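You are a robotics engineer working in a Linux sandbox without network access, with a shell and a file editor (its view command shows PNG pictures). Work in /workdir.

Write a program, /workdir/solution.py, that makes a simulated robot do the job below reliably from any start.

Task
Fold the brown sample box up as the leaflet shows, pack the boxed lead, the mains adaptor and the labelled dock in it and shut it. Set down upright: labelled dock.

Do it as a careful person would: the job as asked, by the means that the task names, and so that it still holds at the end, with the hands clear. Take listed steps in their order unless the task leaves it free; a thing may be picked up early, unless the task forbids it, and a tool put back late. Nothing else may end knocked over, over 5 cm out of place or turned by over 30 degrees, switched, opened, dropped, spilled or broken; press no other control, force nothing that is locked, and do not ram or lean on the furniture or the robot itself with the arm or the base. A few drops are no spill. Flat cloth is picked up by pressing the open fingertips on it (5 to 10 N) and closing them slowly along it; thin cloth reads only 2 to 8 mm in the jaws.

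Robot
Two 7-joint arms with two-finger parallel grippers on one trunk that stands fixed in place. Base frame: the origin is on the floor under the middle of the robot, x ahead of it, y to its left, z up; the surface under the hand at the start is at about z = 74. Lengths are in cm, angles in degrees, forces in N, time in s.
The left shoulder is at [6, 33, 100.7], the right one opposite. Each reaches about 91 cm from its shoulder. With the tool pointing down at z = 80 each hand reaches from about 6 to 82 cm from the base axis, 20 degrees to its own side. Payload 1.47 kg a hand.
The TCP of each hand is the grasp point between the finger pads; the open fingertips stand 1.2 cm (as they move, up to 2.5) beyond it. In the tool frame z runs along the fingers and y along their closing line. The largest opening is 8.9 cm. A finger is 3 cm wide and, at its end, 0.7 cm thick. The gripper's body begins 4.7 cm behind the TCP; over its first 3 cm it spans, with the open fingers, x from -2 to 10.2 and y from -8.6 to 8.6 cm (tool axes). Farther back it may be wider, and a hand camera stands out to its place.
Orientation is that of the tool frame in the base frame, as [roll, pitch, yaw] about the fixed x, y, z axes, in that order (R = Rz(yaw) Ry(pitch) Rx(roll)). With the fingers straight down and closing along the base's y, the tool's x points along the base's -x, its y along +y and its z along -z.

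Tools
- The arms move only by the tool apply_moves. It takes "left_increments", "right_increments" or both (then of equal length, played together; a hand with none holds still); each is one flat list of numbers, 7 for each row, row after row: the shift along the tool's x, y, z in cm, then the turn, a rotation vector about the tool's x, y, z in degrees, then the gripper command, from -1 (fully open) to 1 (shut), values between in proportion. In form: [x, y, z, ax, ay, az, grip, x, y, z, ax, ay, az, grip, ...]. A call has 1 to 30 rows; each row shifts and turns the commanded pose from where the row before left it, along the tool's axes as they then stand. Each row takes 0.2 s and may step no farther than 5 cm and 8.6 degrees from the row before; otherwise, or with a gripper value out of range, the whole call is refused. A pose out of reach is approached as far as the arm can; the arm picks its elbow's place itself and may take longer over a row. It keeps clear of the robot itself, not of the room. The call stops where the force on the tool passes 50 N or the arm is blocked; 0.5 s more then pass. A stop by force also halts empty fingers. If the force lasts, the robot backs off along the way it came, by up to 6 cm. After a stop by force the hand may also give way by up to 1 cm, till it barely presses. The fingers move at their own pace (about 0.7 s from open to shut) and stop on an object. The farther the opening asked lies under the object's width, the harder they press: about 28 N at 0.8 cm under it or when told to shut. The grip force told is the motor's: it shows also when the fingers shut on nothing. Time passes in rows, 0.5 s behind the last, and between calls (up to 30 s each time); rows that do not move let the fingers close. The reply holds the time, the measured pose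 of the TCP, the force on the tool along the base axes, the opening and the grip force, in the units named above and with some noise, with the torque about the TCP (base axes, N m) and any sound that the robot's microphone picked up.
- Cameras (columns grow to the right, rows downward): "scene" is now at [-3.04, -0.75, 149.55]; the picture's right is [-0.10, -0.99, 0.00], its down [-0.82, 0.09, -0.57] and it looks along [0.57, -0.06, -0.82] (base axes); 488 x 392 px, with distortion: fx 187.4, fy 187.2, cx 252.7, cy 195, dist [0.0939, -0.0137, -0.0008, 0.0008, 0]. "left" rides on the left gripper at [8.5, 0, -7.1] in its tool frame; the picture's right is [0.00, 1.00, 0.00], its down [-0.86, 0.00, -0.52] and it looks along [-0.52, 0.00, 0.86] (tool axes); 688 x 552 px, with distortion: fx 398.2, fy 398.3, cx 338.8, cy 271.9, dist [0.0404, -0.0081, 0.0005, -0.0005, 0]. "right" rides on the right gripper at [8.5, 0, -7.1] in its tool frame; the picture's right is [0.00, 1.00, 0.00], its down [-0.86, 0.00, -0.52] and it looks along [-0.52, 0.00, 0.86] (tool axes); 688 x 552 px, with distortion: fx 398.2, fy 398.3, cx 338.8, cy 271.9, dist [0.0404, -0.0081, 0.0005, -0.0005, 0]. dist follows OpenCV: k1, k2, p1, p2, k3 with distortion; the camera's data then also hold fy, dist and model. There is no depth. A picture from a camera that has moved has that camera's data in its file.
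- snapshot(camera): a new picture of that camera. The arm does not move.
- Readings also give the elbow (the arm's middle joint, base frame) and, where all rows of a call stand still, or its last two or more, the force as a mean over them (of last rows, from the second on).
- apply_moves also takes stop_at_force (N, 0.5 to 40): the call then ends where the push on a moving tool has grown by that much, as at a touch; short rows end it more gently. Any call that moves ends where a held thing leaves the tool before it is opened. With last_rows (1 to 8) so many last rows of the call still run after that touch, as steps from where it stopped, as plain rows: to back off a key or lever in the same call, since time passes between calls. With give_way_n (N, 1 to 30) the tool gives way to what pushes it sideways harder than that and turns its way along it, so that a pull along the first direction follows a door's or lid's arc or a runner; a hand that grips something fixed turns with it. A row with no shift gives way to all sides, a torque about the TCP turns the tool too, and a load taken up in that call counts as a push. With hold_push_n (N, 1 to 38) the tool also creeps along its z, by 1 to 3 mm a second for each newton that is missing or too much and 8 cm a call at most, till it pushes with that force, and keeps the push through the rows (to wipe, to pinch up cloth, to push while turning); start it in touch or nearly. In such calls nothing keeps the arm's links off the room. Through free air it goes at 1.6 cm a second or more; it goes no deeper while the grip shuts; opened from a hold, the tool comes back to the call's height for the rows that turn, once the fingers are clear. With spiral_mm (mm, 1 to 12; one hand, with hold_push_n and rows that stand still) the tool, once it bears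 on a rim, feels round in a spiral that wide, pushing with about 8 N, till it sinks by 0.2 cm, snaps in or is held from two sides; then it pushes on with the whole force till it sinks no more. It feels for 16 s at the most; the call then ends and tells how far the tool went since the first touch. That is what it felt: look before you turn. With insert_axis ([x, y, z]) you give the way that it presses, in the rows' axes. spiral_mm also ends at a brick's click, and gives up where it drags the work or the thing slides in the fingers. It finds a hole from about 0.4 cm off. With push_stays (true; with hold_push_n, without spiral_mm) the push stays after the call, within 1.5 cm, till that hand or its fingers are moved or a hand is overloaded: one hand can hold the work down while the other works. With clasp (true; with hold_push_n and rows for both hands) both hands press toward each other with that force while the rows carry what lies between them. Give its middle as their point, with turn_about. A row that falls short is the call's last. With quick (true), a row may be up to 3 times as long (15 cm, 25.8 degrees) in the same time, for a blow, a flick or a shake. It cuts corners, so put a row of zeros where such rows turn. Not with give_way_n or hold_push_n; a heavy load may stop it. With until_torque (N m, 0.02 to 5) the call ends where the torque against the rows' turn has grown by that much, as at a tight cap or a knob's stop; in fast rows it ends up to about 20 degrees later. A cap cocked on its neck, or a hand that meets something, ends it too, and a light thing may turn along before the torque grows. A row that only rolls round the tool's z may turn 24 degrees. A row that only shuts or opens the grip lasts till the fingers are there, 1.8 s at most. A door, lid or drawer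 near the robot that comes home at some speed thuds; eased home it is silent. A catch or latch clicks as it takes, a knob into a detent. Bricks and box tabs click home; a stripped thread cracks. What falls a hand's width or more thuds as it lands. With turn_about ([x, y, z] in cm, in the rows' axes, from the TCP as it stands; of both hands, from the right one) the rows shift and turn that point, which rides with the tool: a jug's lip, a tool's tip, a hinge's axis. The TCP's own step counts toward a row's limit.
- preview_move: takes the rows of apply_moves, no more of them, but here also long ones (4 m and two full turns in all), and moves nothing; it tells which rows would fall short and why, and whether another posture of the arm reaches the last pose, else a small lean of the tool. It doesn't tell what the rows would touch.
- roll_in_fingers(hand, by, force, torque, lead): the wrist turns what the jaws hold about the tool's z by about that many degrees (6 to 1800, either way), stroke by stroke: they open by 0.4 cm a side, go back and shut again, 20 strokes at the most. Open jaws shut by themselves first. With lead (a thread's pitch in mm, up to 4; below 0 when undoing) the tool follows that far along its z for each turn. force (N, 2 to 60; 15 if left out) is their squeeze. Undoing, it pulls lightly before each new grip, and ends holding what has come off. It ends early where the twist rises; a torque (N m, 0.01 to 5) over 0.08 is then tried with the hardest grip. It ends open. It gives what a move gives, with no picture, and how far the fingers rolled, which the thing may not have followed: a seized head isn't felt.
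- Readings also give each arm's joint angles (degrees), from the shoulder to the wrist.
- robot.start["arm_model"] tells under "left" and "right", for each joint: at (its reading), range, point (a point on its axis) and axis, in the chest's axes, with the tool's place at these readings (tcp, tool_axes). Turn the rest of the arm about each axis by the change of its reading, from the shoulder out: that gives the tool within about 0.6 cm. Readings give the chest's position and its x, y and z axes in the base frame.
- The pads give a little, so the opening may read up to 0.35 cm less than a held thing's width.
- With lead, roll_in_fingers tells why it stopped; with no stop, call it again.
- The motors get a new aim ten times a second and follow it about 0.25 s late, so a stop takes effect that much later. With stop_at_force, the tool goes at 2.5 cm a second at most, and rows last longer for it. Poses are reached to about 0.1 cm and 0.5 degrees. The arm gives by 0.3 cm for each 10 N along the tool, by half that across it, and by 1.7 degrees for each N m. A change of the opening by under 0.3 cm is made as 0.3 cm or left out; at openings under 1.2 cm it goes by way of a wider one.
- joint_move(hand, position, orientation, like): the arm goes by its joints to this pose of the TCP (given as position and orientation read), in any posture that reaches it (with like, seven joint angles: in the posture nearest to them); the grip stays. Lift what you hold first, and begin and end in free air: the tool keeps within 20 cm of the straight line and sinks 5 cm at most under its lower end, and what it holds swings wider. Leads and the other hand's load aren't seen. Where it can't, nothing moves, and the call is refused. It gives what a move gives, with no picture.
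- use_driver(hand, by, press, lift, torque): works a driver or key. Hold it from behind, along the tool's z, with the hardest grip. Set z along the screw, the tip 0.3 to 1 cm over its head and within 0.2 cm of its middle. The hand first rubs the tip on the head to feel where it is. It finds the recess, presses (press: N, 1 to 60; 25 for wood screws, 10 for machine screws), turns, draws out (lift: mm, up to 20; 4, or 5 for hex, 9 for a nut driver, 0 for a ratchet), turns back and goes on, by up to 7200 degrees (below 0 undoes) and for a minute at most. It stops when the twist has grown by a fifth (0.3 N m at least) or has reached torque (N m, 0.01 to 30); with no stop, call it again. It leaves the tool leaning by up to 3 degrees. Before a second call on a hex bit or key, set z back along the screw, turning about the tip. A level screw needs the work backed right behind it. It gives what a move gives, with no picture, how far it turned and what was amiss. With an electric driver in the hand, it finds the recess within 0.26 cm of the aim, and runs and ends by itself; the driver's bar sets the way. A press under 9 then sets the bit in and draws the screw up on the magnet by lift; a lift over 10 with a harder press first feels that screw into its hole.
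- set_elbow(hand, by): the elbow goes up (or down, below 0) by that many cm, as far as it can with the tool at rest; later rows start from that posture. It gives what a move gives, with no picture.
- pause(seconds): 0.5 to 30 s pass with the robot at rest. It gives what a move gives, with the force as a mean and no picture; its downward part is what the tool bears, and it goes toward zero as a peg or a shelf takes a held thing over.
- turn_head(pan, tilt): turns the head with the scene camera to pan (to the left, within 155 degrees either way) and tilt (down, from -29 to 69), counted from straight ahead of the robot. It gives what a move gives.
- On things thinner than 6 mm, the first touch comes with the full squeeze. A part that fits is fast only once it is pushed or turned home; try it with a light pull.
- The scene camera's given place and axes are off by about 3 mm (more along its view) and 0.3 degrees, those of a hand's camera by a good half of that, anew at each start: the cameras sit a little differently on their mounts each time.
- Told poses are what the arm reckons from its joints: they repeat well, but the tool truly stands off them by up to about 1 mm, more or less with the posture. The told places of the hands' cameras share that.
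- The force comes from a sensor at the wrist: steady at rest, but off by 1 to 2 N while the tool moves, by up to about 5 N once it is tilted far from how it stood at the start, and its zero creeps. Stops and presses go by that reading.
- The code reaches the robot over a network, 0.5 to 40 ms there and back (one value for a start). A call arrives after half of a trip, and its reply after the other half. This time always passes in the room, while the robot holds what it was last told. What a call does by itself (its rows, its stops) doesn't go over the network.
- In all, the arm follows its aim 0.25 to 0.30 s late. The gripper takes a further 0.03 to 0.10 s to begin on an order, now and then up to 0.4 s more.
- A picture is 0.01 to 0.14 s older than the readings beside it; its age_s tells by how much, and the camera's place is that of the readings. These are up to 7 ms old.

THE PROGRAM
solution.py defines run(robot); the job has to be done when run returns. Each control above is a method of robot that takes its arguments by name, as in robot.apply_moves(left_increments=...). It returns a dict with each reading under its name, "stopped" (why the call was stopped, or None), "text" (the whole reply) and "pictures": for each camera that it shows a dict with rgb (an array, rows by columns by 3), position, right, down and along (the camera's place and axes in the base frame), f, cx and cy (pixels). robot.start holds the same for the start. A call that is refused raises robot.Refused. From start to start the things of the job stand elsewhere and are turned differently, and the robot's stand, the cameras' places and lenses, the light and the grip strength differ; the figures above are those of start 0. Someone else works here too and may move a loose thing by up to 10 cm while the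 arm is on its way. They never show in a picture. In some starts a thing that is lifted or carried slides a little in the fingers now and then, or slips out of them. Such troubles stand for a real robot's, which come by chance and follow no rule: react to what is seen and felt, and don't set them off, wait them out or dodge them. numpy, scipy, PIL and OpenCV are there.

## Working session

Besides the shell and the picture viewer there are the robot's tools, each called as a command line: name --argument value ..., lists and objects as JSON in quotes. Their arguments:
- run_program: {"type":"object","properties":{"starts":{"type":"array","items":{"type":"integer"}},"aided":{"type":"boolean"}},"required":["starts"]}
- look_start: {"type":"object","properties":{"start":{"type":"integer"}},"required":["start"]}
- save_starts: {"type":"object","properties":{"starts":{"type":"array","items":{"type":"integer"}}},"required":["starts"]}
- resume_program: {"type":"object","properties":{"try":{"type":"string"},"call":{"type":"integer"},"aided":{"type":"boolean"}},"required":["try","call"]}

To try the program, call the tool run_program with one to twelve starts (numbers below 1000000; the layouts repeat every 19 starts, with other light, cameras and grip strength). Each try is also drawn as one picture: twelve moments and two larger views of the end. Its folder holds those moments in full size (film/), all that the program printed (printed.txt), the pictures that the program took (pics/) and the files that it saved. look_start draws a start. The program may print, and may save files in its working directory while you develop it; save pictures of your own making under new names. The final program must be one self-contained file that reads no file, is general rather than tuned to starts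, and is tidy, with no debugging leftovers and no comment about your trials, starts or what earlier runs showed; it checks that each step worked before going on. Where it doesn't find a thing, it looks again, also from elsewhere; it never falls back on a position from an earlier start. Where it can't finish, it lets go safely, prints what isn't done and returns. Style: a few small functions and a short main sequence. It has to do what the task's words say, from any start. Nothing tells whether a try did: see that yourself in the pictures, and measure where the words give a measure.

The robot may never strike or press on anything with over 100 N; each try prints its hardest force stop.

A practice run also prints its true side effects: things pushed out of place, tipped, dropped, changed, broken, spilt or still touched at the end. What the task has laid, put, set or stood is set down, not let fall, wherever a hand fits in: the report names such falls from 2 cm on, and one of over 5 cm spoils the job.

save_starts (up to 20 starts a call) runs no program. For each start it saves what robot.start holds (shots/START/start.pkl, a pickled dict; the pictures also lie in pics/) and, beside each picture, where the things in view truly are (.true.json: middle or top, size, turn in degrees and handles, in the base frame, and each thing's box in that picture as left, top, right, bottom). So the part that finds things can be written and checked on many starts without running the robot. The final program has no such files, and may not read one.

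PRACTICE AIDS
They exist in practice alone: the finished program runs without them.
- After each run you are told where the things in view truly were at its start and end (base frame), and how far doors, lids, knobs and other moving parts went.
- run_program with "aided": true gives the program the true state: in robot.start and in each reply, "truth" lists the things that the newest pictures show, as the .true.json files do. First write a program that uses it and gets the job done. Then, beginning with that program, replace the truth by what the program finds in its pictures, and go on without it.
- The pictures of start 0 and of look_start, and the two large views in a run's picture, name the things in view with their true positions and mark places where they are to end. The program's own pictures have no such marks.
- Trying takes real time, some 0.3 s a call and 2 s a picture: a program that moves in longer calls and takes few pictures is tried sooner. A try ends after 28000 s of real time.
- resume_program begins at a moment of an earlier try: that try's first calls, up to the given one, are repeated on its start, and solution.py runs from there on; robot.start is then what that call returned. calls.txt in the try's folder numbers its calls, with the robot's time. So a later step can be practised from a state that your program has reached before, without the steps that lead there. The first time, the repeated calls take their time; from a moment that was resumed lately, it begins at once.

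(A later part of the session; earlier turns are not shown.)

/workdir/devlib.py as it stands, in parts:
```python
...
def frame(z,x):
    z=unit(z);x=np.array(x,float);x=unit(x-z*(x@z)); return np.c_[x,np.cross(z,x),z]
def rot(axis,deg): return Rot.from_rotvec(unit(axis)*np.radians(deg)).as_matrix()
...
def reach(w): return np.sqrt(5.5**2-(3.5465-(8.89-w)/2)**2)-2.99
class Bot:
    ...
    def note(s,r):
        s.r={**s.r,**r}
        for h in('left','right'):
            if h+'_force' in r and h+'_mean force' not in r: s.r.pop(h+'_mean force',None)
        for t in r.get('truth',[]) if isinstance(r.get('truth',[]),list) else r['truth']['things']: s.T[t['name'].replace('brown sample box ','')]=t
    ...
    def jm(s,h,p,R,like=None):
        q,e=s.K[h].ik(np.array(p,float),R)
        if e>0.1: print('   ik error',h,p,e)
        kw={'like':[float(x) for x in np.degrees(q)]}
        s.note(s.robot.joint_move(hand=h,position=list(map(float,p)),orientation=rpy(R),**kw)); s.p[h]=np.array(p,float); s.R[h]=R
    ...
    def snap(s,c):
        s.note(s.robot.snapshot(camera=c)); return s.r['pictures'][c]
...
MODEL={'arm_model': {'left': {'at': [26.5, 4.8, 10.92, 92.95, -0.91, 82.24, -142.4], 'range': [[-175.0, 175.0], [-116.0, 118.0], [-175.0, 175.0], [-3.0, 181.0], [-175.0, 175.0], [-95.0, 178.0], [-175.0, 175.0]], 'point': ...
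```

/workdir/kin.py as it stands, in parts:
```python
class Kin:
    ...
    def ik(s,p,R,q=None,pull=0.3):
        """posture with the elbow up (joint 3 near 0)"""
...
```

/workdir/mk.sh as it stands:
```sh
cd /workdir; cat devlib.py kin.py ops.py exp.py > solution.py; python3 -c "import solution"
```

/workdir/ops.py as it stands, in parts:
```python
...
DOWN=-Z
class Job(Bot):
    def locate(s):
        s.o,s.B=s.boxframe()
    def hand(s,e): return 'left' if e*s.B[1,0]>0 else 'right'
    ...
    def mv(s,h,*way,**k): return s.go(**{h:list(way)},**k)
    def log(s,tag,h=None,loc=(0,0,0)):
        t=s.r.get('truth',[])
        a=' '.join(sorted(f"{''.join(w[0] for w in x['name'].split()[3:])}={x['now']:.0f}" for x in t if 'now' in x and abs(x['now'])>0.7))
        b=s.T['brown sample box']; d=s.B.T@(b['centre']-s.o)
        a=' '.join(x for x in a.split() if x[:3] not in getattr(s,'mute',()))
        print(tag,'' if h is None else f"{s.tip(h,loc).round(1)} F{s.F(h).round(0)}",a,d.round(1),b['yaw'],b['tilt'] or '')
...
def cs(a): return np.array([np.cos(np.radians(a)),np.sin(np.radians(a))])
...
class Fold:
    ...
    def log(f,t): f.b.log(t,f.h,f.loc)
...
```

resume_program --try "033_start5" --call 127 --aided true

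```text
start 5: the program ran to its end; ended at 305 s after 8 calls; force stops 0; side effects: sample box is still touched; picture: runs/034_start5/film.png
truly, at the start (base frame, cm): brown sample box middle [42.7, 27.3, 74.1], turned 170.0 degrees; boxed lead middle [48.0, -22.5, 75.4], turned -30.0 degrees; brown sample box inside top [42.7, 27.1, 74.3], turned 170.0 degrees; mains adaptor middle [43.7, -29.5, 75.7], turned -35.0 degrees; labelled dock middle [39.2, -36.8, 76.8], turned -28.0 degrees; brown sample box back wall middle [40.8, 15.6, 74.1], turned to -0.0 degrees (shut 90.0, open 0.0); brown sample box left back ear middle [55.0, 13.8, 74.1], turned to 0.0 degrees (shut 90.0, open 0.0); brown sample box left side middle [56.8, 24.9, 74.1], turned to 0.0 degrees (shut 90.0, open 0.0); yellow tray middle [43.7, -29.5, 74.6], turned -32.0 degrees; brown sample box lid middle [38.9, 4.5, 74.1], turned to 0.0 degrees (shut 90.0, open 0.0); brown sample box front wall middle [44.7, 38.9, 74.1], turned to -0.0 degrees (shut 90.0, open 0.0); brown sample box right back ear middle [26.8, 18.5, 74.1], turned to 0.0 degrees (shut 90.0, open 0.0); brown sample box left lid wing middle [51.8, 1.9, 74.1], turned to 0.0 degrees (shut 90.0, open 0.0); brown sample box left front ear middle [58.7, 36.0, 74.1], turned to -0.0 degrees (shut 90.0, open 0.0); brown sample box right side middle [28.6, 29.6, 74.1], turned to 0.0 degrees (shut 90.0, open 0.0); brown sample box wall top middle [45.3, 42.4, 74.1], turned to -0.0 degrees (shut 90.0, open 0.0)
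truly, at the end (base frame, cm): brown sample box middle [43.7, 29.0, 74.1], turned 171.0 degrees; boxed lead middle [48.0, -22.5, 75.4], turned -30.0 degrees; brown sample box inside top [43.6, 28.8, 74.3], turned 171.0 degrees; brown sample box back wall middle [41.8, 17.3, 74.1], turned to 0.0 degrees (shut 90.0, open 0.0); brown sample box wall top middle [45.0, 37.2, 80.5], turned to 79.2 degrees (shut 90.0, open 0.0); brown sample box left back ear middle [50.5, 19.0, 77.4], turned to 81.9 degrees (shut 90.0, open 0.0); brown sample box right back ear middle [34.1, 21.7, 77.4], turned to 82.0 degrees (shut 90.0, open 0.0); brown sample box inner wall middle [44.9, 36.9, 77.5], turned to 100.1 degrees (shut 90.0, open 0.0); brown sample box front wall middle [45.0, 37.6, 77.3], turned to 89.7 degrees (shut 90.0, open 0.0); brown sample box left side middle [54.7, 27.2, 77.3], turned to 88.7 degrees (shut 90.0, open 0.0); brown sample box right side middle [32.6, 30.8, 77.3], turned to 88.7 degrees (shut 90.0, open 0.0); brown sample box left front ear middle [53.1, 35.9, 77.4], turned to 89.6 degrees (shut 90.0, open 0.0); brown sample box right front ear middle [36.8, 38.5, 77.4], turned to 89.6 degrees (shut 90.0, open 0.0); brown sample box lid middle [40.0, 6.2, 74.1], turned to -0.0 degrees (shut 90.0, open 0.0); brown sample box right lid wing middle [26.9, 7.9, 74.2], turned to 0.1 degrees (shut 90.0, open 0.0); brown sample box lid flap middle [38.3, -4.6, 74.2], turned to 0.0 degrees (shut 90.0, open 0.0)
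truly, parts that move: brown sample box back wall turns from 90 (shut) to 0 (open) degrees: -0 at the start, -0 to -0 on the way, 0 at the end; brown sample box left back ear turns from 90 (shut) to 0 (open) degrees: 0 at the start, 0 to 81.9 on the way, 81.9 at the end; brown sample box left side turns from 90 (shut) to 0 (open) degrees: 0 at the start, 0 to 88.7 on the way, 88.7 at the end; brown sample box lid turns from 90 (shut) to 0 (open) degrees: 0 at the start, 0 to 0 on the way, -0 at the end; brown sample box front wall turns from 90 (shut) to 0 (open) degrees: -0 at the start, -0 to 90.4 on the way, 89.7 at the end; brown sample box right back ear turns from 90 (shut) to 0 (open) degrees: 0 at the start, 0 to 82 on the way, 82 at the end; brown sample box left lid wing turns from 90 (shut) to 0 (open) degrees: 0 at the start, 0 to 0 on the way, 0 at the end; brown sample box left front ear turns from 90 (shut) to 0 (open) degrees: -0 at the start, -0 to 90 on the way, 89.6 at the end
start w=1.08 g=2.1 [89.9, 69.2, 109.6, 88.3, 88.3] [ 8.4 -2.1  1.5] F[-1.  7. 27.] fw=90 iw=110 lfe=90 ls=88 rfe=90 rs=88 wt=69 [0.  0.  0.1] 171.0 
0.7 w=0.92 g=10.2 [90.0, 70.4, 109.6, 88.3, 88.3] [ 8.4 -2.1  1.5] F[-1.  7. 26.] fw=90 iw=110 lfe=90 ls=88 rfe=90 rs=88 wt=70 [0.  0.  0.1] 171.0 
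0.3 w=0.92 g=16.5 [90.0, 71.8, 108.4, 88.4, 88.4] [ 8.4 -2.1  1.5] F[ 0.  6. 26.] fw=90 iw=108 lfe=90 ls=88 rfe=90 rs=88 wt=72 [ 0.  -0.1  0.1] 171.0 
down w=0.96 g=16.4 [90.1, 73.2, 107.0, 88.5, 88.5] [ 8.4 -2.1  1.4] F[-1.  9. 33.] fw=90 iw=107 lfe=90 ls=88 rfe=90 rs=88 wt=73 [ 0.  -0.1  0.1] 171.0 
   !! ['heard: click, click']
down w=0.96 g=16.2 [89.7, 80.2, 100.1, 88.7, 88.7] [ 8.4 -2.1  1.4] F[-2. 11. 39.] fw=90 iw=100 lfe=90 ls=89 rfe=90 rs=89 wt=80 [ 0.  -0.1  0.1] 171.0 
up w=0.96 g=16.7 [89.7, 80.3, 100.0, 88.7, 88.7] [ 8.4 -2.1  1.4] F[-0. -3.  1.] fw=90 iw=100 lfe=90 ls=89 rfe=90 rs=89 wt=80 [ 0.  -0.1  0.1] 171.0 
open w=3.48 g=0.2 [89.7, 79.2, 100.1, 88.7, 88.7] [ 8.3 -2.1  1.5] F[ 0. -2.  3.] fw=90 iw=100 lfe=90 ls=89 rfe=90 rs=89 wt=79 [ 0.  -0.1  0.1] 171.0 
free [ 8.4 -1.9 12.8] F[-0. -0.  0.] fw=90 iw=100 lfe=90 ls=89 rfe=90 rs=89 wt=79 [ 0.  -0.1  0.1] 171.0
```

```bash
cd /workdir
cat > kt.py <<'E'
exec(open('devlib.py').read()); exec(open('kin.py').read()); exec(open('ops.py').read())
K={h:Kin(MODEL,h) for h in('left','right')}
def Wd(o,B,p,R,w,loc=(0,0,0)):
    Q=B@R; return o+B@np.array(p,float)-Q@(np.array(loc,float)+[0,0,reach(w)]),Q
def chk(tag,h,poses,q=None,verbose=True):
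    worst=0; Q=[]
    for p,R in poses:
        q,e=K[h].ik(p,R,q,pull=0.3 if not Q else 0.02); worst=max(worst,e); Q.append(np.degrees(q))
    Q=np.array(Q)
    if verbose: print(tag,h,'err %.2f'%worst,'jump %.0f'%np.abs(np.diff(Q,axis=0)).max(),Q[0].round(0),Q[-1].round(0))
    return worst,Q
E
cat > k1.py <<'E'
exec(open('kt.py').read())
for (x,y,yaw) in [(43.7,29,81),(44,24,90),(48,24,90),(44,8,-90),(48,8,-90)]:
    o=np.array([x,y,74.]); B=rot(Z,yaw); far=np.sign(B[0,1]); hf='left' if yaw>0 else 'right'; hb='right' if yaw>0 else 'left'
    print('---',x,y,yaw)
    for phi in(0,30):
        R0=rot(X,far*phi)@frame(DOWN,far*Y); H=np.array([-8.65,0,0.15]); p0=np.array([8.3,far*2,2])
        chk(f'pitch phi={phi}',hf,[Wd(o,B,H+rot(Y,-a)@(p0-H),rot(Y,-a)@R0,1) for a in range(0,91,5)])
    eps=45; l=np.array([-cs(eps)[0],0,cs(eps)[1]]); n=np.array([cs(eps)[1],0,cs(eps)[0]])
    for s in(far,-far):
      for cam in(1,-1):
        P=[]
        for a in range(0,153,4):
            psi=np.interp(a,[0,20,70],[15,15,55]) if s==far else 55
            rad=cs(a)[0]*s*Y+cs(a)[1]*n; back=cs(psi)[0]*l+cs(psi)[1]*rad
            xx=cam*(cs(psi)[0]*rad-cs(psi)[1]*l)
            P.append(Wd(o,B,H+18.3*l+s*10.7*Y+3.5*rad,frame(-back,xx),0.3))
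        chk(f"wing {'far' if s==far else 'near'} cam={cam}",hb,P)
    for cam in(1,-1):
        P=[]
        for a in range(0,116,5):
            e=45-a/115*20; l=np.array([-cs(e)[0],0,cs(e)[1]]); d=np.array([-cs(e+a)[0],0,cs(e+a)[1]])
            P.append(Wd(o,B,H+22.6*l+2.5*d,frame(-d,cam*far*Y),0.3))
        chk(f'flap cam={cam}',hb,P)
E
python3 k1.py
```

```text
--- 43.7 29 81
pitch phi=0 left err 0.00 jump 10 [ -5.   9.   0. 141.  -0.  30. -14.] [ 54.  41.   0. 100. -52. 116.  60.]
pitch phi=30 left err 35.84 jump 10 [  99.  -90.  -89.  150.   64.  -76. -117.] [ 175.  -65. -138.  118.  101.  -95.  -77.]
wing far cam=1 right err 0.00 jump 9 [ 24.  28.   0. 103.  59.  56. -11.] [ 55.  13.  -1. 123. -75.  37.  -8.]
wing far cam=-1 right err 8.22 jump 20 [  -3.   31.   32.  104.   44.   46. -175.] [   9.   19.   49.  122.  -85.   49. -175.]
wing near cam=1 right err 0.00 jump 4 [ 89.   6.   0. 144. -92.  61.  17.] [ 39.  30.  -0.  94.  39.  87. -13.]
wing near cam=-1 right err 11.37 jump 6 [ 89.   6.   1. 144. -92.  61. 175.] [ 39.  30.  -0.  94.  39.  87. 167.]
flap cam=1 right err 0.00 jump 10 [ 40. -10.  -0. 143.  73.  29. -13.] [ 58.  54.  -1.  59. -19. 114.  66.]
flap cam=-1 right err 8.77 jump 18 [  54.  -10.  -14.  144.   71.   27. -175.] [  58.   54.   -1.   59.  -19.  114. -114.]
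--- 44 24 90
pitch phi=0 left err 0.00 jump 10 [  1.   7.  -0. 143.  -0.  30.   1.] [ 53.  56.  -1.  73. -50. 128.  53.]
pitch phi=30 left err 0.12 jump 35 [  2.   7.   0. 167.   3. -25.  -0.] [  68.   66.  -18.   81.  124.  -95. -127.]
wing far cam=1 right err 1.21 jump 14 [ 18.  37.   0.  87.  51.  70. -13.] [ 44.  10.  -2. 127. -90.  22.  -9.]
wing far cam=-1 right err 18.58 jump 27 [ -10.   43.   38.   89.   26.   58. -175.] [  19.   11.   24.  127.  -92.   27. -175.]
wing near cam=1 right err 0.00 jump 6 [  76.  -11.    0.  162. -115.   50.   22.] [ 33.  33.  -0.  88.  31.  96. -22.]
wing near cam=-1 right err 13.24 jump 54 [  98.  -12.  -22.  162. -115.   54.  175.] [ 175.  -44. -130.   90.    6.   88.  175.]
flap cam=1 right err 0.00 jump 7 [ 23.  -4.  -0. 136.  63.  47. -21.] [ 54.  44.  -1.  77. -27. 102.  58.]
flap cam=-1 right err 13.64 jump 26 [  33.   -4.   -9.  136.   62.   46. -175.] [  54.   44.   -1.   77.  -27.  102. -122.]
--- 48 24 90
pitch phi=0 left err 0.00 jump 9 [  1.  13.  -0. 135.  -0.  32.   1.] [ 51.  62.  -2.  64. -54. 128.  47.]
pitch phi=30 left err 0.15 jump 39 [  2.  11.   0. 160.   3. -21.  -1.] [  64.   70.  -19.   71.  122.  -95. -133.]
wing far cam=1 right err 74.16 jump 21 [ 16.  45.   0.  73.  49.  74. -10.] [  42.  118.  -12.   -3.  -40.  150. -120.]
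wing far cam=-1 right err 22.19 jump 30 [  -3.   49.   31.   75.   27.   65. -175.] [  23.   16.   17.  121.  -92.   24. -175.]
wing near cam=1 right err 0.00 jump 7 [  67.   -8.    0.  159. -124.   46.   25.] [ 31.  41.  -0.  76.  30. 101. -21.]
wing near cam=-1 right err 14.32 jump 56 [  91.   -9.  -24.  159. -124.   49.  175.] [ 175.  -51. -129.   78.    1.   94.  175.]
flap cam=1 right err 0.00 jump 6 [ 21.   2.  -0. 129.  61.  49. -21.] [ 52.  50.  -1.  67. -29. 104.  54.]
flap cam=-1 right err 13.72 jump 10 [  16.    2.    5.  129.   61.   49. -175.] [  52.   50.   -1.   67.  -29.  104. -126.]
--- 44 8 -90
pitch phi=0 right err 20.44 jump 27 [ 39.  24.  -0. 118.   0.  38.  39.] [ 80.  91. -70.  26.  -0. 139.  15.]
pitch phi=30 right err 9.47 jump 45 [ 42.  19.  -0. 131. -72.  20. 109.] [ 91.  93. -77.  34.  -2. 115.  11.]
wing far cam=1 left err 0.00 jump 15 [-14.  36.   0.  86.  37.  90. -32.] [ -21.   -7.   16.  165.  -28.  -28. -106.]
wing far cam=-1 left err 0.00 jump 15 [-14.  36.   0.  86.  37.  90. 148.] [-21.  -7.  16. 165. -28. -28.  73.]
wing near cam=1 left err 40.66 jump 127 [131. -62. 117. 170. 175. -95. 175.] [-17.  48.  30.  86. 175. -95. 147.]
wing near cam=-1 left err 41.23 jump 127 [131. -55. 118. 168. 175. -94.   4.] [-17.  48.  30.  86. 175. -95. -33.]
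flap cam=1 left err 0.00 jump 5 [-27.  -0.  -0. 129.  40.  79. -45.] [ 22.   7.   2. 134. -48.  72.  53.]
flap cam=-1 left err 0.76 jump 18 [-27.  -0.  -0. 129.  40.  79. 135.] [-74. -74.  93. 136.  29.  60. 172.]
--- 48 8 -90
pitch phi=0 right err 22.47 jump 31 [ 37.  29.  -0. 110.   0.  41.  37.] [ 70.  95. -66.  11.  -2. 145.  14.]
pitch phi=30 right err 10.44 jump 51 [ 38.  23.  -0. 126. -70.  19. 103.] [ 75.  96. -79.  10.  -2. 123.  10.]
wing far cam=1 left err 0.00 jump 88 [-14.  45.   0.  72.  37.  94. -28.] [ -91.   10.   92.  134. -170.    0.   34.]
wing far cam=-1 left err 1.46 jump 66 [-14.  45.   0.  72.  37.  94. 152.] [ -94.   19.   90.  138. -141.    5.  175.]
wing near cam=1 left err 50.92 jump 346 [-147.  -96.  127.  175.  -29.  178. -102.] [ 165.  -68. -136.   56. -175.  -95. -175.]
wing near cam=-1 left err 63.41 jump 259 [-132. -116.   86.  178.   49.  178. -159.] [ 159.  -62. -133.   70.  163.  -95.  -22.]
flap cam=1 left err 0.00 jump 5 [-25.   6.  -0. 121.  41.  79. -43.] [ 21.  13.   1. 126. -48.  73.  51.]
flap cam=-1 left err 3.64 jump 25 [-25.   6.  -0. 121.  41.  79. 137.] [-82. -88.  90. 127.  42.  67. 162.]
```

```bash
cd /workdir && cat > k2.py <<'E'
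exec(open('kt.py').read())
H=np.array([-8.65,0,0.15])
for (x,y,yaw) in [(43.7,29,81),(44,24,90),(48,24,90),(44,8,-90),(48,8,-90),(48,4,-90)]:
    o=np.array([x,y,74.]); B=rot(Z,yaw); far=np.sign(B[0,1]); hf='left' if yaw>0 else 'right'; hb='right' if yaw>0 else 'left'
    print('---',x,y,yaw)
    eps=42; l=np.array([-cs(eps)[0],0,cs(eps)[1]]); n=np.array([cs(eps)[1],0,cs(eps)[0]])
    for s in(far,-far):
      for cam in(1,-1):
        P=[]
        for a in range(0,106,5):
            rad=cs(a)[0]*s*Y+cs(a)[1]*n
            P.append(Wd(o,B,H+18.6*l+s*10.7*Y+4*rad,frame(-l,cam*rad),0.3))
        chk(f"wing {'far' if s==far else 'near'} cam={cam}",hb,P)
    for cam in(1,):
        P=[]
        for a in range(0,106,5):
            e=42-a/105*32; l=np.array([-cs(e)[0],0,cs(e)[1]]); d=np.array([-cs(e+a)[0],0,cs(e+a)[1]])
            P.append(Wd(o,B,H+22.6*l+2.5*d,frame(-d,cam*far*Y),0.3))
        chk(f'flap cam={cam}',hb,P)
E
python3 k2.py; tail -4 runs/034_start5/calls.txt
```

```text
--- 43.7 29 81
wing far cam=1 right err 0.00 jump 5 [ 28.  20.   0. 116.  77.  38. -25.] [  34.   13.    1.  121.   78.   33. -125.]
wing far cam=-1 right err 13.36 jump 45 [  -3.   23.   35.  117.   65.   27. -175.] [ -42.   95.   94.  121.  -90.   49. -175.]
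wing near cam=1 right err 0.00 jump 4 [ 150.  -43.  -79.  160.   46.  -32. -168.] [148. -41. -78. 145.  72. -23. -91.]
wing near cam=-1 right err 0.00 jump 4 [150. -43. -79. 160.  46. -32.  12.] [148. -41. -78. 145.  72. -23.  89.]
flap cam=1 right err 0.00 jump 8 [ 38.  -9.  -0. 145.  81.  31. -22.] [ 51.  27.  -0. 104. -13.  72.  66.]
--- 44 24 90
wing far cam=1 right err 0.00 jump 5 [ 20.  27.   0. 105.  65.  51. -25.] [  24.   18.    1.  114.   67.   47. -128.]
wing far cam=-1 right err 23.00 jump 13 [ -29.   44.   59.  109.   19.   30. -175.] [ -39.  116.  110.  112.  -89.   72. -175.]
wing near cam=1 right err 20.63 jump 6 [  45.  -16.    0.  158.   91.   32. -175.] [  42.  -10.   -0.  148.   82.   34. -102.]
wing near cam=-1 right err 0.00 jump 6 [ 45. -16.  -0. 158.  91.  31. -35.] [ 42. -10.  -0. 148.  82.  34.  78.]
flap cam=1 right err 0.00 jump 5 [ 21.  -3.  -0. 138.  67.  49. -28.] [ 45.  24.  -0. 109. -19.  66.  55.]
--- 48 24 90
wing far cam=1 right err 0.00 jump 5 [ 18.  34.   0.  95.  62.  53. -22.] [  22.   24.    1.  105.   63.   50. -125.]
wing far cam=-1 right err 25.42 jump 12 [ -23.   47.   54.   99.   17.   35. -175.] [ -34.  116.  114.  103.  -89.   75. -175.]
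wing near cam=1 right err 20.88 jump 25 [  44.  -10.   -5.  152.   86.   34. -175.] [  37.   -4.   -0.  142.   78.   37. -102.]
wing near cam=-1 right err 0.00 jump 6 [ 39. -10.  -0. 152.  87.  35. -35.] [ 37.  -4.  -0. 142.  79.  37.  78.]
flap cam=1 right err 0.00 jump 5 [ 19.   3.  -0. 130.  65.  51. -27.] [ 42.  29.  -1. 101. -20.  68.  52.]
--- 44 8 -90
wing far cam=1 left err 0.00 jump 5 [-17.  27.   0. 103.  47.  75. -41.] [ -16.   15.    0.  116.   48.   73. -145.]
wing far cam=-1 left err 0.00 jump 5 [-17.  27.   0. 103.  47.  75. 139.] [-16.  15.   0. 116.  48.  73.  35.]
wing near cam=1 left err 0.93 jump 18 [-35. -20.  -0. 159.  39.  77. 124.] [-138. -116.   57.  139.   66.  178.  175.]
wing near cam=-1 left err 0.00 jump 6 [-35. -20.  -0. 159.  39.  77. -56.] [-27. -18.   1. 152.  44.  77.  56.]
flap cam=1 left err 0.00 jump 6 [-30.   3.  -0. 128.  41.  81. -48.] [  3.   0.   2. 144. -37.  44.  34.]
--- 48 8 -90
wing far cam=1 left err 0.00 jump 5 [-16.  33.   0.  93.  47.  77. -37.] [ -15.   21.    1.  107.   48.   74. -143.]
wing far cam=-1 left err 0.00 jump 5 [-16.  33.   0.  93.  47.  77. 143.] [-15.  21.   1. 107.  48.  74.  37.]
wing near cam=1 left err 14.81 jump 25 [-31. -13.  -0. 153.  42.  75. 125.] [-134. -111.   60.  138.   90.  173.  175.]
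wing near cam=-1 left err 0.00 jump 6 [-31. -13.  -0. 153.  42.  75. -55.] [-23. -11.   1. 146.  46.  74.  58.]
flap cam=1 left err 0.00 jump 6 [-27.   9.  -0. 120.  42.  81. -46.] [  4.   7.   1. 136. -36.  46.  32.]
--- 48 4 -90
wing far cam=1 left err 0.00 jump 5 [-12.  32.   0.  96.  49.  73. -36.] [ -11.   20.    1.  110.   50.   71. -141.]
wing far cam=-1 left err 0.00 jump 5 [-12.  32.   0.  96.  49.  73. 144.] [-11.  20.   1. 110.  50.  71.  39.]
wing near cam=1 left err 20.92 jump 23 [-23. -17.  -0. 157.  46.  71. 129.] [-118.  -97.   66.  143.   90.  157.  175.]
wing near cam=-1 left err 0.00 jump 6 [-23. -17.  -0. 157.  46.  71. -51.] [-17. -13.   1. 149.  50.  71.  61.]
flap cam=1 left err 0.00 jump 5 [-22.   6.  -0. 124.  45.  77. -44.] [ 10.   8.   1. 134. -34.  48.  36.]
132 301.0 s apply_moves
133 302.9 s apply_moves
134 305.1 s apply_moves
135 305.1 s snapshot
```

```bash
cd /workdir && cat > k3.py <<'E'
exec(open('kt.py').read())
H=np.array([-8.65,0,0.15])
for (x,y,yaw) in [(44,24,90),(48,24,90),(44,20,-90),(48,20,-90),(44,10,-90),(48,10,-90)]:
    o=np.array([x,y,74.]); B=rot(Z,yaw); far=np.sign(B[0,1]); hf='left' if yaw>0 else 'right'
    print('---',x,y,yaw)
    for phi in(0,15,30,45):
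      for sh in(0,15):
        R0=rot(X,far*phi)@frame(DOWN,far*Y); p0=np.array([8.3,0,2.5])
        chk(f'pitch phi={phi} sh={sh}',hf,[Wd(o,B,H+sh*a/90*X+rot(Y,-a)@(p0-H),rot(Y,-a)@R0,1) for a in range(0,91,5)])
E
python3 k3.py
```

```text
--- 44 24 90
pitch phi=0 sh=0 left err 0.00 jump 10 [  1.   3.  -0. 147.  -0.  29.   1.] [ 55.  54.  -1.  76. -47. 128.  55.]
pitch phi=0 sh=15 left err 0.00 jump 9 [  1.   3.  -0. 147.  -0.  29.   1.] [ 43.  35.  -0. 110. -53. 113.  63.]
pitch phi=15 sh=0 left err 0.00 jump 23 [  1.  -2.   0. 161.  -2.   5.   3.] [ 59.  44.  -0.  94. -54. 117.  58.]
pitch phi=15 sh=15 left err 0.00 jump 22 [  1.  -2.   0. 161.  -2.   5.   3.] [ 47.  27.   1. 124. -61. 105.  65.]
pitch phi=30 sh=0 left err 0.13 jump 36 [  2.   3.   0. 171.   3. -25.  -1.] [  72.   65.  -19.   84.  127.  -95. -126.]
pitch phi=30 sh=15 left err 0.00 jump 34 [  2.   3.   0. 171.   3. -25.  -1.] [ 50.  49.  -1. 122. 109. -92. -99.]
pitch phi=45 sh=0 left err 0.00 jump 15 [  2.  24.   0. 174.   2. -63.   1.] [  65.   54.   -2.  106.  108.  -95. -109.]
pitch phi=45 sh=15 left err 0.00 jump 12 [  2.  24.   0. 174.   2. -63.   1.] [ 53.  44.  -1. 139.  98. -89. -87.]
--- 48 24 90
pitch phi=0 sh=0 left err 0.00 jump 9 [  1.   9.  -0. 139.  -0.  32.   1.] [ 53.  59.  -1.  67. -52. 129.  50.]
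pitch phi=0 sh=15 left err 0.00 jump 9 [  1.   9.  -0. 139.  -0.  32.   1.] [ 41.  40.  -1. 103. -56. 113.  59.]
pitch phi=15 sh=0 left err 0.00 jump 22 [  1.   4.  -0. 153.  -2.   7.   2.] [ 56.  48.  -1.  88. -58. 117.  54.]
pitch phi=15 sh=15 left err 0.00 jump 21 [  1.   4.  -0. 153.  -2.   7.   2.] [ 44.  31.   0. 118. -65. 104.  62.]
pitch phi=30 sh=0 left err 0.15 jump 39 [  2.   8.   0. 164.   3. -22.  -1.] [  67.   69.  -19.   74.  124.  -95. -131.]
pitch phi=30 sh=15 left err 0.00 jump 36 [  2.   8.   0. 164.   3. -22.  -1.] [  46.   51.   -1.  115.  105.  -93. -104.]
pitch phi=45 sh=0 left err 0.00 jump 14 [  2.  24.   0. 168.   2. -56.   0.] [  60.   57.   -1.  100.  103.  -95. -113.]
pitch phi=45 sh=15 left err 0.00 jump 12 [  2.  24.   0. 168.   2. -56.   0.] [ 48.  46.  -1. 132.  92. -89. -92.]
--- 44 20 -90
pitch phi=0 sh=0 right err 32.29 jump 18 [50. 35. -0. 99.  0. 46. 50.] [ 85.  88. -60.  29.  -1. 142.  16.]
pitch phi=0 sh=15 right err 17.74 jump 21 [50. 35. -0. 99.  0. 46. 50.] [ 86.  89. -66.  37.  -1. 136.  17.]
pitch phi=15 sh=0 right err 26.67 jump 33 [ 53.  30.  -0. 110. -22.  33.  71.] [ 79.  95. -68.   9.  -2. 140.  12.]
pitch phi=15 sh=15 right err 12.69 jump 34 [ 53.  30.  -0. 110. -22.  33.  71.] [ 78.  95. -73.  13.  -2. 137.  13.]
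pitch phi=30 sh=0 right err 20.64 jump 36 [ 55.  29.  -0. 115. -55.  30. 103.] [ 85.  95. -76.  16.  -1. 124.  10.]
pitch phi=30 sh=15 right err 6.91 jump 43 [ 55.  29.  -0. 115. -55.  30. 103.] [ 83.  96. -79.  18.  -2. 123.  10.]
pitch phi=45 sh=0 right err 14.10 jump 38 [ 60.  30.  -0. 116. -81.  38. 129.] [ 86.  96. -80.  14.  -2. 114.   9.]
pitch phi=45 sh=15 right err 0.10 jump 17 [ 60.  30.  -0. 116. -81.  38. 129.] [ 81.  88. -20.  21. -60. 117.  20.]
--- 48 20 -90
pitch phi=0 sh=0 right err 33.38 jump 40 [47. 39.  0. 91.  0. 50. 47.] [ 74.  94. -60.   9.  -2. 150.  15.]
pitch phi=0 sh=15 right err 19.35 jump 19 [47. 39.  0. 91.  0. 50. 47.] [ 82.  90. -67.  35.  -2. 135.  15.]
pitch phi=15 sh=0 right err 26.38 jump 32 [ 50.  34.  -0. 104. -21.  34.  66.] [ 94.  90. -72.  42.  -0. 120.  11.]
pitch phi=15 sh=15 right err 13.90 jump 30 [ 50.  34.  -0. 104. -21.  34.  66.] [ 77.  95. -76.  17.  -1. 131.  12.]
pitch phi=30 sh=0 right err 21.31 jump 38 [ 52.  32.  -0. 110. -53.  29.  97.] [ 93.  92. -75.  36.  -1. 113.  10.]
pitch phi=30 sh=15 right err 7.73 jump 29 [ 52.  32.  -0. 110. -53.  29.  97.] [ 77.  96. -78.  12.  -3. 123.  10.]
pitch phi=45 sh=0 right err 14.25 jump 56 [ 56.  33.  -0. 112. -82.  36. 126.] [ 97.  94. -81.  40.  -1.  98.   9.]
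pitch phi=45 sh=15 right err 1.27 jump 51 [ 56.  33.  -0. 112. -82.  36. 126.] [ 82.  95. -70.  19. -13. 109.  11.]
--- 44 10 -90
pitch phi=0 sh=0 right err 22.46 jump 28 [ 42.  23.  -0. 118.   0.  39.  42.] [ 78.  93. -67.  19.  -1. 144.  16.]
pitch phi=0 sh=15 right err 8.92 jump 35 [ 42.  23.  -0. 118.   0.  39.  42.] [ 74.  94. -73.  19.  -1. 142.  15.]
pitch phi=15 sh=0 right err 16.93 jump 40 [ 44.  19.  -0. 128. -26.  24.  68.] [ 92.  91. -72.  39.  -1. 125.  13.]
pitch phi=15 sh=15 right err 3.26 jump 58 [ 44.  19.  -0. 128. -26.  24.  68.] [ 88.  92. -74.  39.  -3. 123.  14.]
pitch phi=30 sh=0 right err 10.78 jump 54 [ 46.  18.  -0. 131. -69.  23. 109.] [ 96.  93. -78.  41.  -1. 113.  10.]
pitch phi=30 sh=15 right err 0.00 jump 8 [ 46.  18.  -0. 131. -69.  23. 109.] [ 73.  68.  -2.  52. -64. 124.  38.]
pitch phi=45 sh=0 right err 4.68 jump 63 [ 52.  20.   0. 133. -96.  34. 139.] [ 97.  94. -79.  39.  -3. 103.  10.]
pitch phi=45 sh=15 right err 0.00 jump 10 [ 52.  20.   0. 133. -96.  34. 139.] [ 75.  52.  -1.  81. -68. 111.  47.]
--- 48 10 -90
pitch phi=0 sh=0 right err 24.05 jump 38 [ 40.  28.  -0. 111.   0.  42.  40.] [ 72.  94. -65.  11.  -2. 147.  15.]
pitch phi=0 sh=15 right err 10.41 jump 34 [ 40.  28.  -0. 111.   0.  42.  40.] [ 67.  95. -71.  12.  -2. 143.  15.]
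pitch phi=15 sh=0 right err 18.29 jump 38 [ 42.  23.  -0. 122. -24.  25.  62.] [ 75.  95. -73.  10.  -2. 136.  12.]
pitch phi=15 sh=15 right err 4.43 jump 49 [ 42.  23.  -0. 122. -24.  25.  62.] [ 66.  97. -79.   3.  -2. 136.  11.]
pitch phi=30 sh=0 right err 12.10 jump 30 [ 42.  22.  -0. 126. -67.  21. 104.] [ 77.  96. -78.  10.  -2. 125.  10.]
pitch phi=30 sh=15 right err 0.00 jump 8 [ 42.  22.  -0. 126. -67.  21. 104.] [ 70.  74.  -3.  44. -68. 123.  33.]
pitch phi=45 sh=0 right err 5.41 jump 40 [ 48.  23.  -0. 128. -97.  32. 137.] [ 95.  94. -81.  39.  -2.  99.   9.]
pitch phi=45 sh=15 right err 0.00 jump 10 [ 48.  23.  -0. 128. -97.  32. 137.] [ 72.  54.  -1.  77. -71. 108.  45.]
```

```bash
cd /workdir && cat >> ops.py <<'E'
HB=np.array([-8.65,0,0.15])
def ell(e): return np.array([-cs(e)[0],0,cs(e)[1]])
def nrm(e): return np.array([cs(e)[1],0,cs(e)[0]])
def ang(b,k): return b.T[k]['now']
def grip_front(b,phi=0,v=0):
    far=np.sign(b.B[0,1]); h=b.hand(1); R=rot(X,far*phi)@frame(DOWN,far*Y)
    b.mv(h,b.W((8.3,v,12),R,3.5),b.W((8.3,v,2.5),R,3.5),settle=1)
    b.mv(h,b.W((8.3,v,2.5),R,0.3),settle=4)
    return R
def pitch(b,R,top=60):
    h=b.hand(1); p=np.array([8.3,0,2.5])
    W=lambda a:b.W(HB+rot(Y,-a)@(p-HB),rot(Y,-a)@R,0.3)
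    for A in (20,40,top): b.mv(h,*[W(a) for a in np.linspace(A-20,A,5)],step=1,settle=1); b.log(f'pitch {A}',h)
    b.note(b.robot.pause(seconds=4))
    b.mv(h,*[W(a) for a in np.linspace(top,0,13)],step=1.5,settle=2); b.log('down',h)
def flap_pose(b,e,a,w,r=2.5):
    far=np.sign(b.B[0,1])
    return b.W(HB+22.6*ell(e)+r*ell(e+a),frame(-ell(e+a),far*Y),w)
def raise_back(b):
    h=b.hand(-1); e=ang(b,'back wall')+ang(b,'lid')*0.75
    b.jm(h,*flap_pose(b,e+25,0,6,12)[:2]); b.w[h]=b.r[h+'_opening']
    b.mv(h,flap_pose(b,e,0,6,8),flap_pose(b,e,0,6),settle=1)
    b.mv(h,flap_pose(b,e,0,0.8),settle=3); b.log('forked',h)
    b.mv(h,*[flap_pose(b,x,0,0.8) for x in np.linspace(e,93,15)],step=2,settle=2); b.log('upright',h)
    b.note(b.robot.pause(seconds=5))
    b.mv(h,*[flap_pose(b,x,0,0.8) for x in np.linspace(93,45,10)],flap_pose(b,45,0,5),flap_pose(b,45,0,5,10),step=2,settle=1); b.log('rest',h)
def wing_fork(b,s,top=105):
    h=b.hand(-1); e=ang(b,'back wall')+ang(b,'lid')*0.7; far=np.sign(b.B[0,1])
    psi,cam=(0,1) if s==far else (20,-1)
    def W(a,w,out=0):
        rad=cs(a)[0]*s*Y+cs(a)[1]*nrm(e); back=cs(psi)[0]*ell(e)+cs(psi)[1]*rad
        return b.W(HB+18.6*ell(e)+s*10.7*Y+3.8*rad+out*back,frame(-back,cam*rad),w)
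    b.jm(h,*W(0,5,9)[:2])
    b.mv(h,W(0,5,6),W(0,5),step=2,settle=1)
    b.mv(h,W(0,0),settle=4); b.log('forked',h)
    b.mv(h,*[W(a,0) for a in np.linspace(0,top,15)],settle=2); b.log('top',h)
    b.note(b.robot.pause(seconds=3))
    b.mv(h,*[W(a,0) for a in np.linspace(top,60,7)],W(60,3),W(60,3),W(60,3),W(60,3,9),step=2,settle=1); b.log('off',h)
def flap_fork(b,top=105):
    h=b.hand(-1); e=ang(b,'back wall')+ang(b,'lid')*0.75
    b.jm(h,*flap_pose(b,e,0,5,10)[:2])
    b.mv(h,flap_pose(b,e,0,5,8),flap_pose(b,e,0,5),settle=1)
    b.mv(h,flap_pose(b,e,0,0),settle=4); b.log('forked',h)
    b.mv(h,*[flap_pose(b,x,a,0) for x,a in np.linspace((e,0),(22,top),16)],settle=2); b.log('top',h)
    b.note(b.robot.pause(seconds=3))
    b.mv(h,*[flap_pose(b,x,a,0) for x,a in np.linspace((22,top),(e-3,58),8)],*[flap_pose(b,e-3,58,3)]*3,flap_pose(b,e-3,58,3,9),step=2,settle=1); b.log('off',h)
E
cat > exp.py <<'E'
def run(robot):
    b=Job(robot); b.w['right']=0; b.locate(); b.mute=('lfe','rfe','iw=','fw=','ls=','rs=')
    b.mv('right',b.W((-6,0,14),rot(Y,-30)@frame(DOWN,-X),0),b.W((-26,0,24),rot(Y,-30)@frame(DOWN,-X),0)); b.locate()
    R=grip_front(b); b.log('grip','left'); b.locate()
    b.jm('right',*b.W((-45,0,30),rot(Y,-45)@frame(DOWN,np.sign(b.B[0,1])*Y),0)[:2])
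    pitch(b,R); b.locate(); b.mute+=('lbe','rbe','wt=')
    raise_back(b)
    wing_fork(b,1); wing_fork(b,-1)
    flap_fork(b)
    b.snap('scene')
E
sh mk.sh
```

```text
(no output)
```

resume_program --try "034_start5" --call 134 --aided true

```text
start 5: the program crashed; ended at 359 s after 17 calls; force stops 0; side effects: sample box front is still touched; sample box inner is still touched; picture: runs/035_start5/film.png
truly, at the start (base frame, cm): brown sample box middle [42.7, 27.3, 74.1], turned 170.0 degrees; boxed lead middle [48.0, -22.5, 75.4], turned -30.0 degrees; brown sample box inside top [42.7, 27.1, 74.3], turned 170.0 degrees; mains adaptor middle [43.7, -29.5, 75.7], turned -35.0 degrees; labelled dock middle [39.2, -36.8, 76.8], turned -28.0 degrees; brown sample box back wall middle [40.8, 15.6, 74.1], turned to -0.0 degrees (shut 90.0, open 0.0); brown sample box left back ear middle [55.0, 13.8, 74.1], turned to 0.0 degrees (shut 90.0, open 0.0); brown sample box left side middle [56.8, 24.9, 74.1], turned to 0.0 degrees (shut 90.0, open 0.0); yellow tray middle [43.7, -29.5, 74.6], turned -32.0 degrees; brown sample box lid middle [38.9, 4.5, 74.1], turned to 0.0 degrees (shut 90.0, open 0.0); brown sample box front wall middle [44.7, 38.9, 74.1], turned to -0.0 degrees (shut 90.0, open 0.0); brown sample box right back ear middle [26.8, 18.5, 74.1], turned to 0.0 degrees (shut 90.0, open 0.0); brown sample box left lid wing middle [51.8, 1.9, 74.1], turned to 0.0 degrees (shut 90.0, open 0.0); brown sample box left front ear middle [58.7, 36.0, 74.1], turned to -0.0 degrees (shut 90.0, open 0.0); brown sample box right side middle [28.6, 29.6, 74.1], turned to 0.0 degrees (shut 90.0, open 0.0); brown sample box wall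 top middle [45.3, 42.4, 74.1], turned to -0.0 degrees (shut 90.0, open 0.0)
truly, at the end (base frame, cm): brown sample box middle [43.7, 28.7, 74.2], turned 171.0 degrees; boxed lead middle [48.0, -22.5, 75.4], turned -30.0 degrees; brown sample box inside top [43.6, 28.5, 74.3], turned 171.0 degrees; mains adaptor middle [43.7, -29.5, 75.7], turned -35.0 degrees; labelled dock middle [39.2, -36.8, 76.8], turned -28.0 degrees; brown sample box inner wall middle [44.9, 36.6, 77.5], turned to 102.6 degrees (shut 90.0, open 0.0); brown sample box wall top middle [45.0, 36.9, 80.5], turned to 77.7 degrees (shut 90.0, open 0.0); brown sample box front wall middle [45.1, 37.2, 77.3], turned to 89.8 degrees (shut 90.0, open 0.0); brown sample box right front ear middle [36.8, 38.2, 77.4], turned to 89.6 degrees (shut 90.0, open 0.0); brown sample box left front ear middle [53.2, 35.6, 77.4], turned to 89.6 degrees (shut 90.0, open 0.0); brown sample box lid flap middle [38.8, -1.0, 87.7], turned to 0.3 degrees (shut 90.0, open 0.0); brown sample box right side middle [32.6, 30.5, 77.3], turned to 88.7 degrees (shut 90.0, open 0.0); brown sample box left side middle [54.7, 26.9, 77.3], turned to 88.7 degrees (shut 90.0, open 0.0); brown sample box right back ear middle [34.1, 21.5, 77.4], turned to 83.6 degrees (shut 90.0, open 0.0); brown sample box left back ear middle [50.4, 18.8, 77.4], turned to 83.6 degrees (shut 90.0, open 0.0); brown sample box back wall middle [41.8, 17.5, 75.9], turned to 33.1 degrees (shut 90.0, open 0.0)
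truly, parts that move: brown sample box back wall turns from 90 (shut) to 0 (open) degrees: -0 at the start, -0 to 85.8 on the way, 33.1 at the end; brown sample box left back ear turns from 90 (shut) to 0 (open) degrees: 0 at the start, 0 to 89.3 on the way, 83.6 at the end; brown sample box left side turns from 90 (shut) to 0 (open) degrees: 0 at the start, 0 to 88.8 on the way, 88.7 at the end; brown sample box lid turns from 90 (shut) to 0 (open) degrees: 0 at the start, -1.2 to 9.1 on the way, -0.8 at the end; brown sample box front wall turns from 90 (shut) to 0 (open) degrees: -0 at the start, -0 to 90.4 on the way, 89.8 at the end; brown sample box right back ear turns from 90 (shut) to 0 (open) degrees: 0 at the start, 0 to 89.3 on the way, 83.6 at the end; brown sample box left lid wing turns from 90 (shut) to 0 (open) degrees: 0 at the start, 0 to 0 on the way, 0 at the end; brown sample box left front ear turns from 90 (shut) to 0 (open) degrees: -0 at the start, -0 to 90 on the way, 89.6 at the end
grip [ 8.4 -0.   2.5] F[-0. -0.  0.] lbe=82 rbe=82 wt=79 [-0.1 -0.1  0.2] 171.0 
pitch 20 [ 6.5 -0.   8.1] F[ 1. -0.  2.] bw=13 l=5 lbe=82 rbe=82 wt=79 [-0.7 -0.   3.3] 171.0 18
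pitch 40 [ 2.9 -0.  12.8] F[-1.  0.  3.] bw=33 l=4 lbe=84 rbe=84 wt=78 [-2.4 -0.1  5.9] 171.0 37
pitch 60 [-2.1 -0.  16. ] F[-1.  1.  3.] bw=57 l=1 lbe=87 rbe=87 wt=78 [-4.6 -0.1  7.7] 171.0 58
down [8.4 0.  2.5] F[-0. -1.  2.] bw=20 l=-1 lbe=82 rbe=82 wt=78 [0.  0.  0.2] 171.0 
forked [-32.4  -0.    8.2] F[-0. -1. -0.] bw=20 l=-1 [-0.   0.1  0.1] 171.0 
upright [-7.3  0.  25.2] F[-1.  0. -0.] bw=86 l=9 [0.  0.  0.2] 171.0 
rest [-31.6   0.   23.2] F[-0. -1. -0.] bw=33 l=-1 [0.  0.  0.2] 171.0 
   ik error right [20.37 -1.28 89.85] 3.869577924669538
Traceback (most recent call last):
  File "solution.py", line 294, in run
    wing_fork(b,1); wing_fork(b,-1)
    ~~~~~~~~~^^^^^
  File "solution.py", line 273, in wing_fork
    b.jm(h,*W(0,5,9)[:2])
    ~~~~^^^^^^^^^^^^^^^^^
  File "solution.py", line 26, in jm
    s.note(s.robot.joint_move(hand=h,position=list(map(float,p)),orientation=rpy(R),**kw)); s.p[h]=np.array(p,float); s.R[h]=R
           ~~~~~~~~~~~~~~~~~~^^^^^^^^^^^^^^^^^^^^^^^^^^^^^^^^^^^^^^^^^^^^^^^^^^^^^^^^^^^^
Refused: it found no way there; nothing moved
```

```bash
cd /workdir && tail -3 runs/035_start5/calls.txt
python3 - <<'E'
import re
s=open('/workdir/ops.py').read()
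i=s.index('def wing_fork'); j=s.index('def flap_fork')
s=s[:i]+'''def present(b,o,yaw):
    h=b.hand(1); p=b.B.T@(b.p[h]-b.o); R=b.B.T@b.R[h]
    b.o=np.array([*o,74.]); b.B=rot(Z,yaw)
    b.mv(h,(b.o+b.B@p,b.B@R,b.w[h]),step=1,turn=3,settle=2); b.log('moved',h); b.locate()
def wing_fork(b,s,top=105,et=58):
    h=b.hand(-1); e0=ang(b,'back wall')+ang(b,'lid')*0.7; far=np.sign(b.B[0,1])
    psi,cam=(0,1) if s==far else (20,-1)
    def W(e,a,w,out=0,et=et):
        rad=lambda e:cs(a)[0]*s*Y+cs(a)[1]*nrm(e)
        back=cs(psi)[0]*ell(et)+cs(psi)[1]*rad(et)
        return b.W(HB+18.6*ell(e)+s*10.7*Y+3.8*rad(e)+out*back,frame(-back,cam*rad(et)),w)
    b.jm(h,*W(e0,0,6,10)[:2])
    b.mv(h,W(e0,0,6,7),W(e0,0,6),step=2,settle=1)
    b.mv(h,*[W(e,0,w) for e,w in np.linspace((e0,6),(et,1.5),6)],W(et,0,0),settle=4); b.log('forked',h)
    b.mv(h,*[W(et,a,0) for a in np.linspace(0,top,15)],settle=2); b.log('top',h)
    b.note(b.robot.pause(seconds=3))
    e=e0+5
    b.mv(h,*[W(x,a,0,0,x) for x,a in np.linspace((et,top),(e,60),8)],*[W(e,60,3,0,e)]*3,W(e,60,3,8,e),step=2,settle=1); b.log('off',h)
'''+s[j:]
s+='''def wing_press(b,s,top=155):
    h=b.hand(-1); e0=ang(b,'back wall')+ang(b,'lid')*0.7; far=np.sign(b.B[0,1])
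    R0=frame(DOWN,-X); loc=(0,-np.sign(R0[1,1]*s)*0.6,0)
    def W(e,dv,dn): return b.W(HB+16.6*ell(e)+s*(10.7+dv)*Y+dn*nrm(e),rot(Y,e/2)@R0,0,loc)
    b.jm(h,*W(e0,6.5,12)[:2])
    b.mv(h,W(e0,6.5,7),W(e0,6,3),step=2)
    b.mv(h,W(e0,0,3),W(e0-5,-2.5,3),step=0.7,settle=1); b.log('over',h)
    b.mv(h,*[W(e,-2.5,3) for e in np.linspace(e0-5,0,6)],step=1,settle=1); b.log('down',h)
    c,sn=cs(top)
    b.mv(h,W(0,4.3*c+0.15*sn,4.3*sn-0.15*c),step=0.4,settle=2); b.log('top',h)
    b.note(b.robot.pause(seconds=5))
    b.mv(h,W(0,-2.5,3),W(10,1,3.5),W(20,3,4),W(e0,3,10),step=1,settle=3); b.log('off',h)
'''
open('/workdir/ops.py','w').write(s)
E
cat > exp.py <<'E'
def run(robot):
    b=Job(robot); b.w['left']=0.3; b.locate(); b.mute=('lfe','rfe','iw=','fw=','ls=','rs=','lbe','rbe','wt=')
    b.mv('right',(b.p['right']+[5,0,5],b.R['right'],5))
    present(b,(47,26),90)
    wing_fork(b,1); wing_fork(b,-1)
    flap_fork(b)
    wing_press(b,1); wing_press(b,-1)
    b.snap('scene')
E
sh mk.sh
```

```text
148 347.8 s apply_moves
149 353.3 s pause
150 358.8 s apply_moves
```

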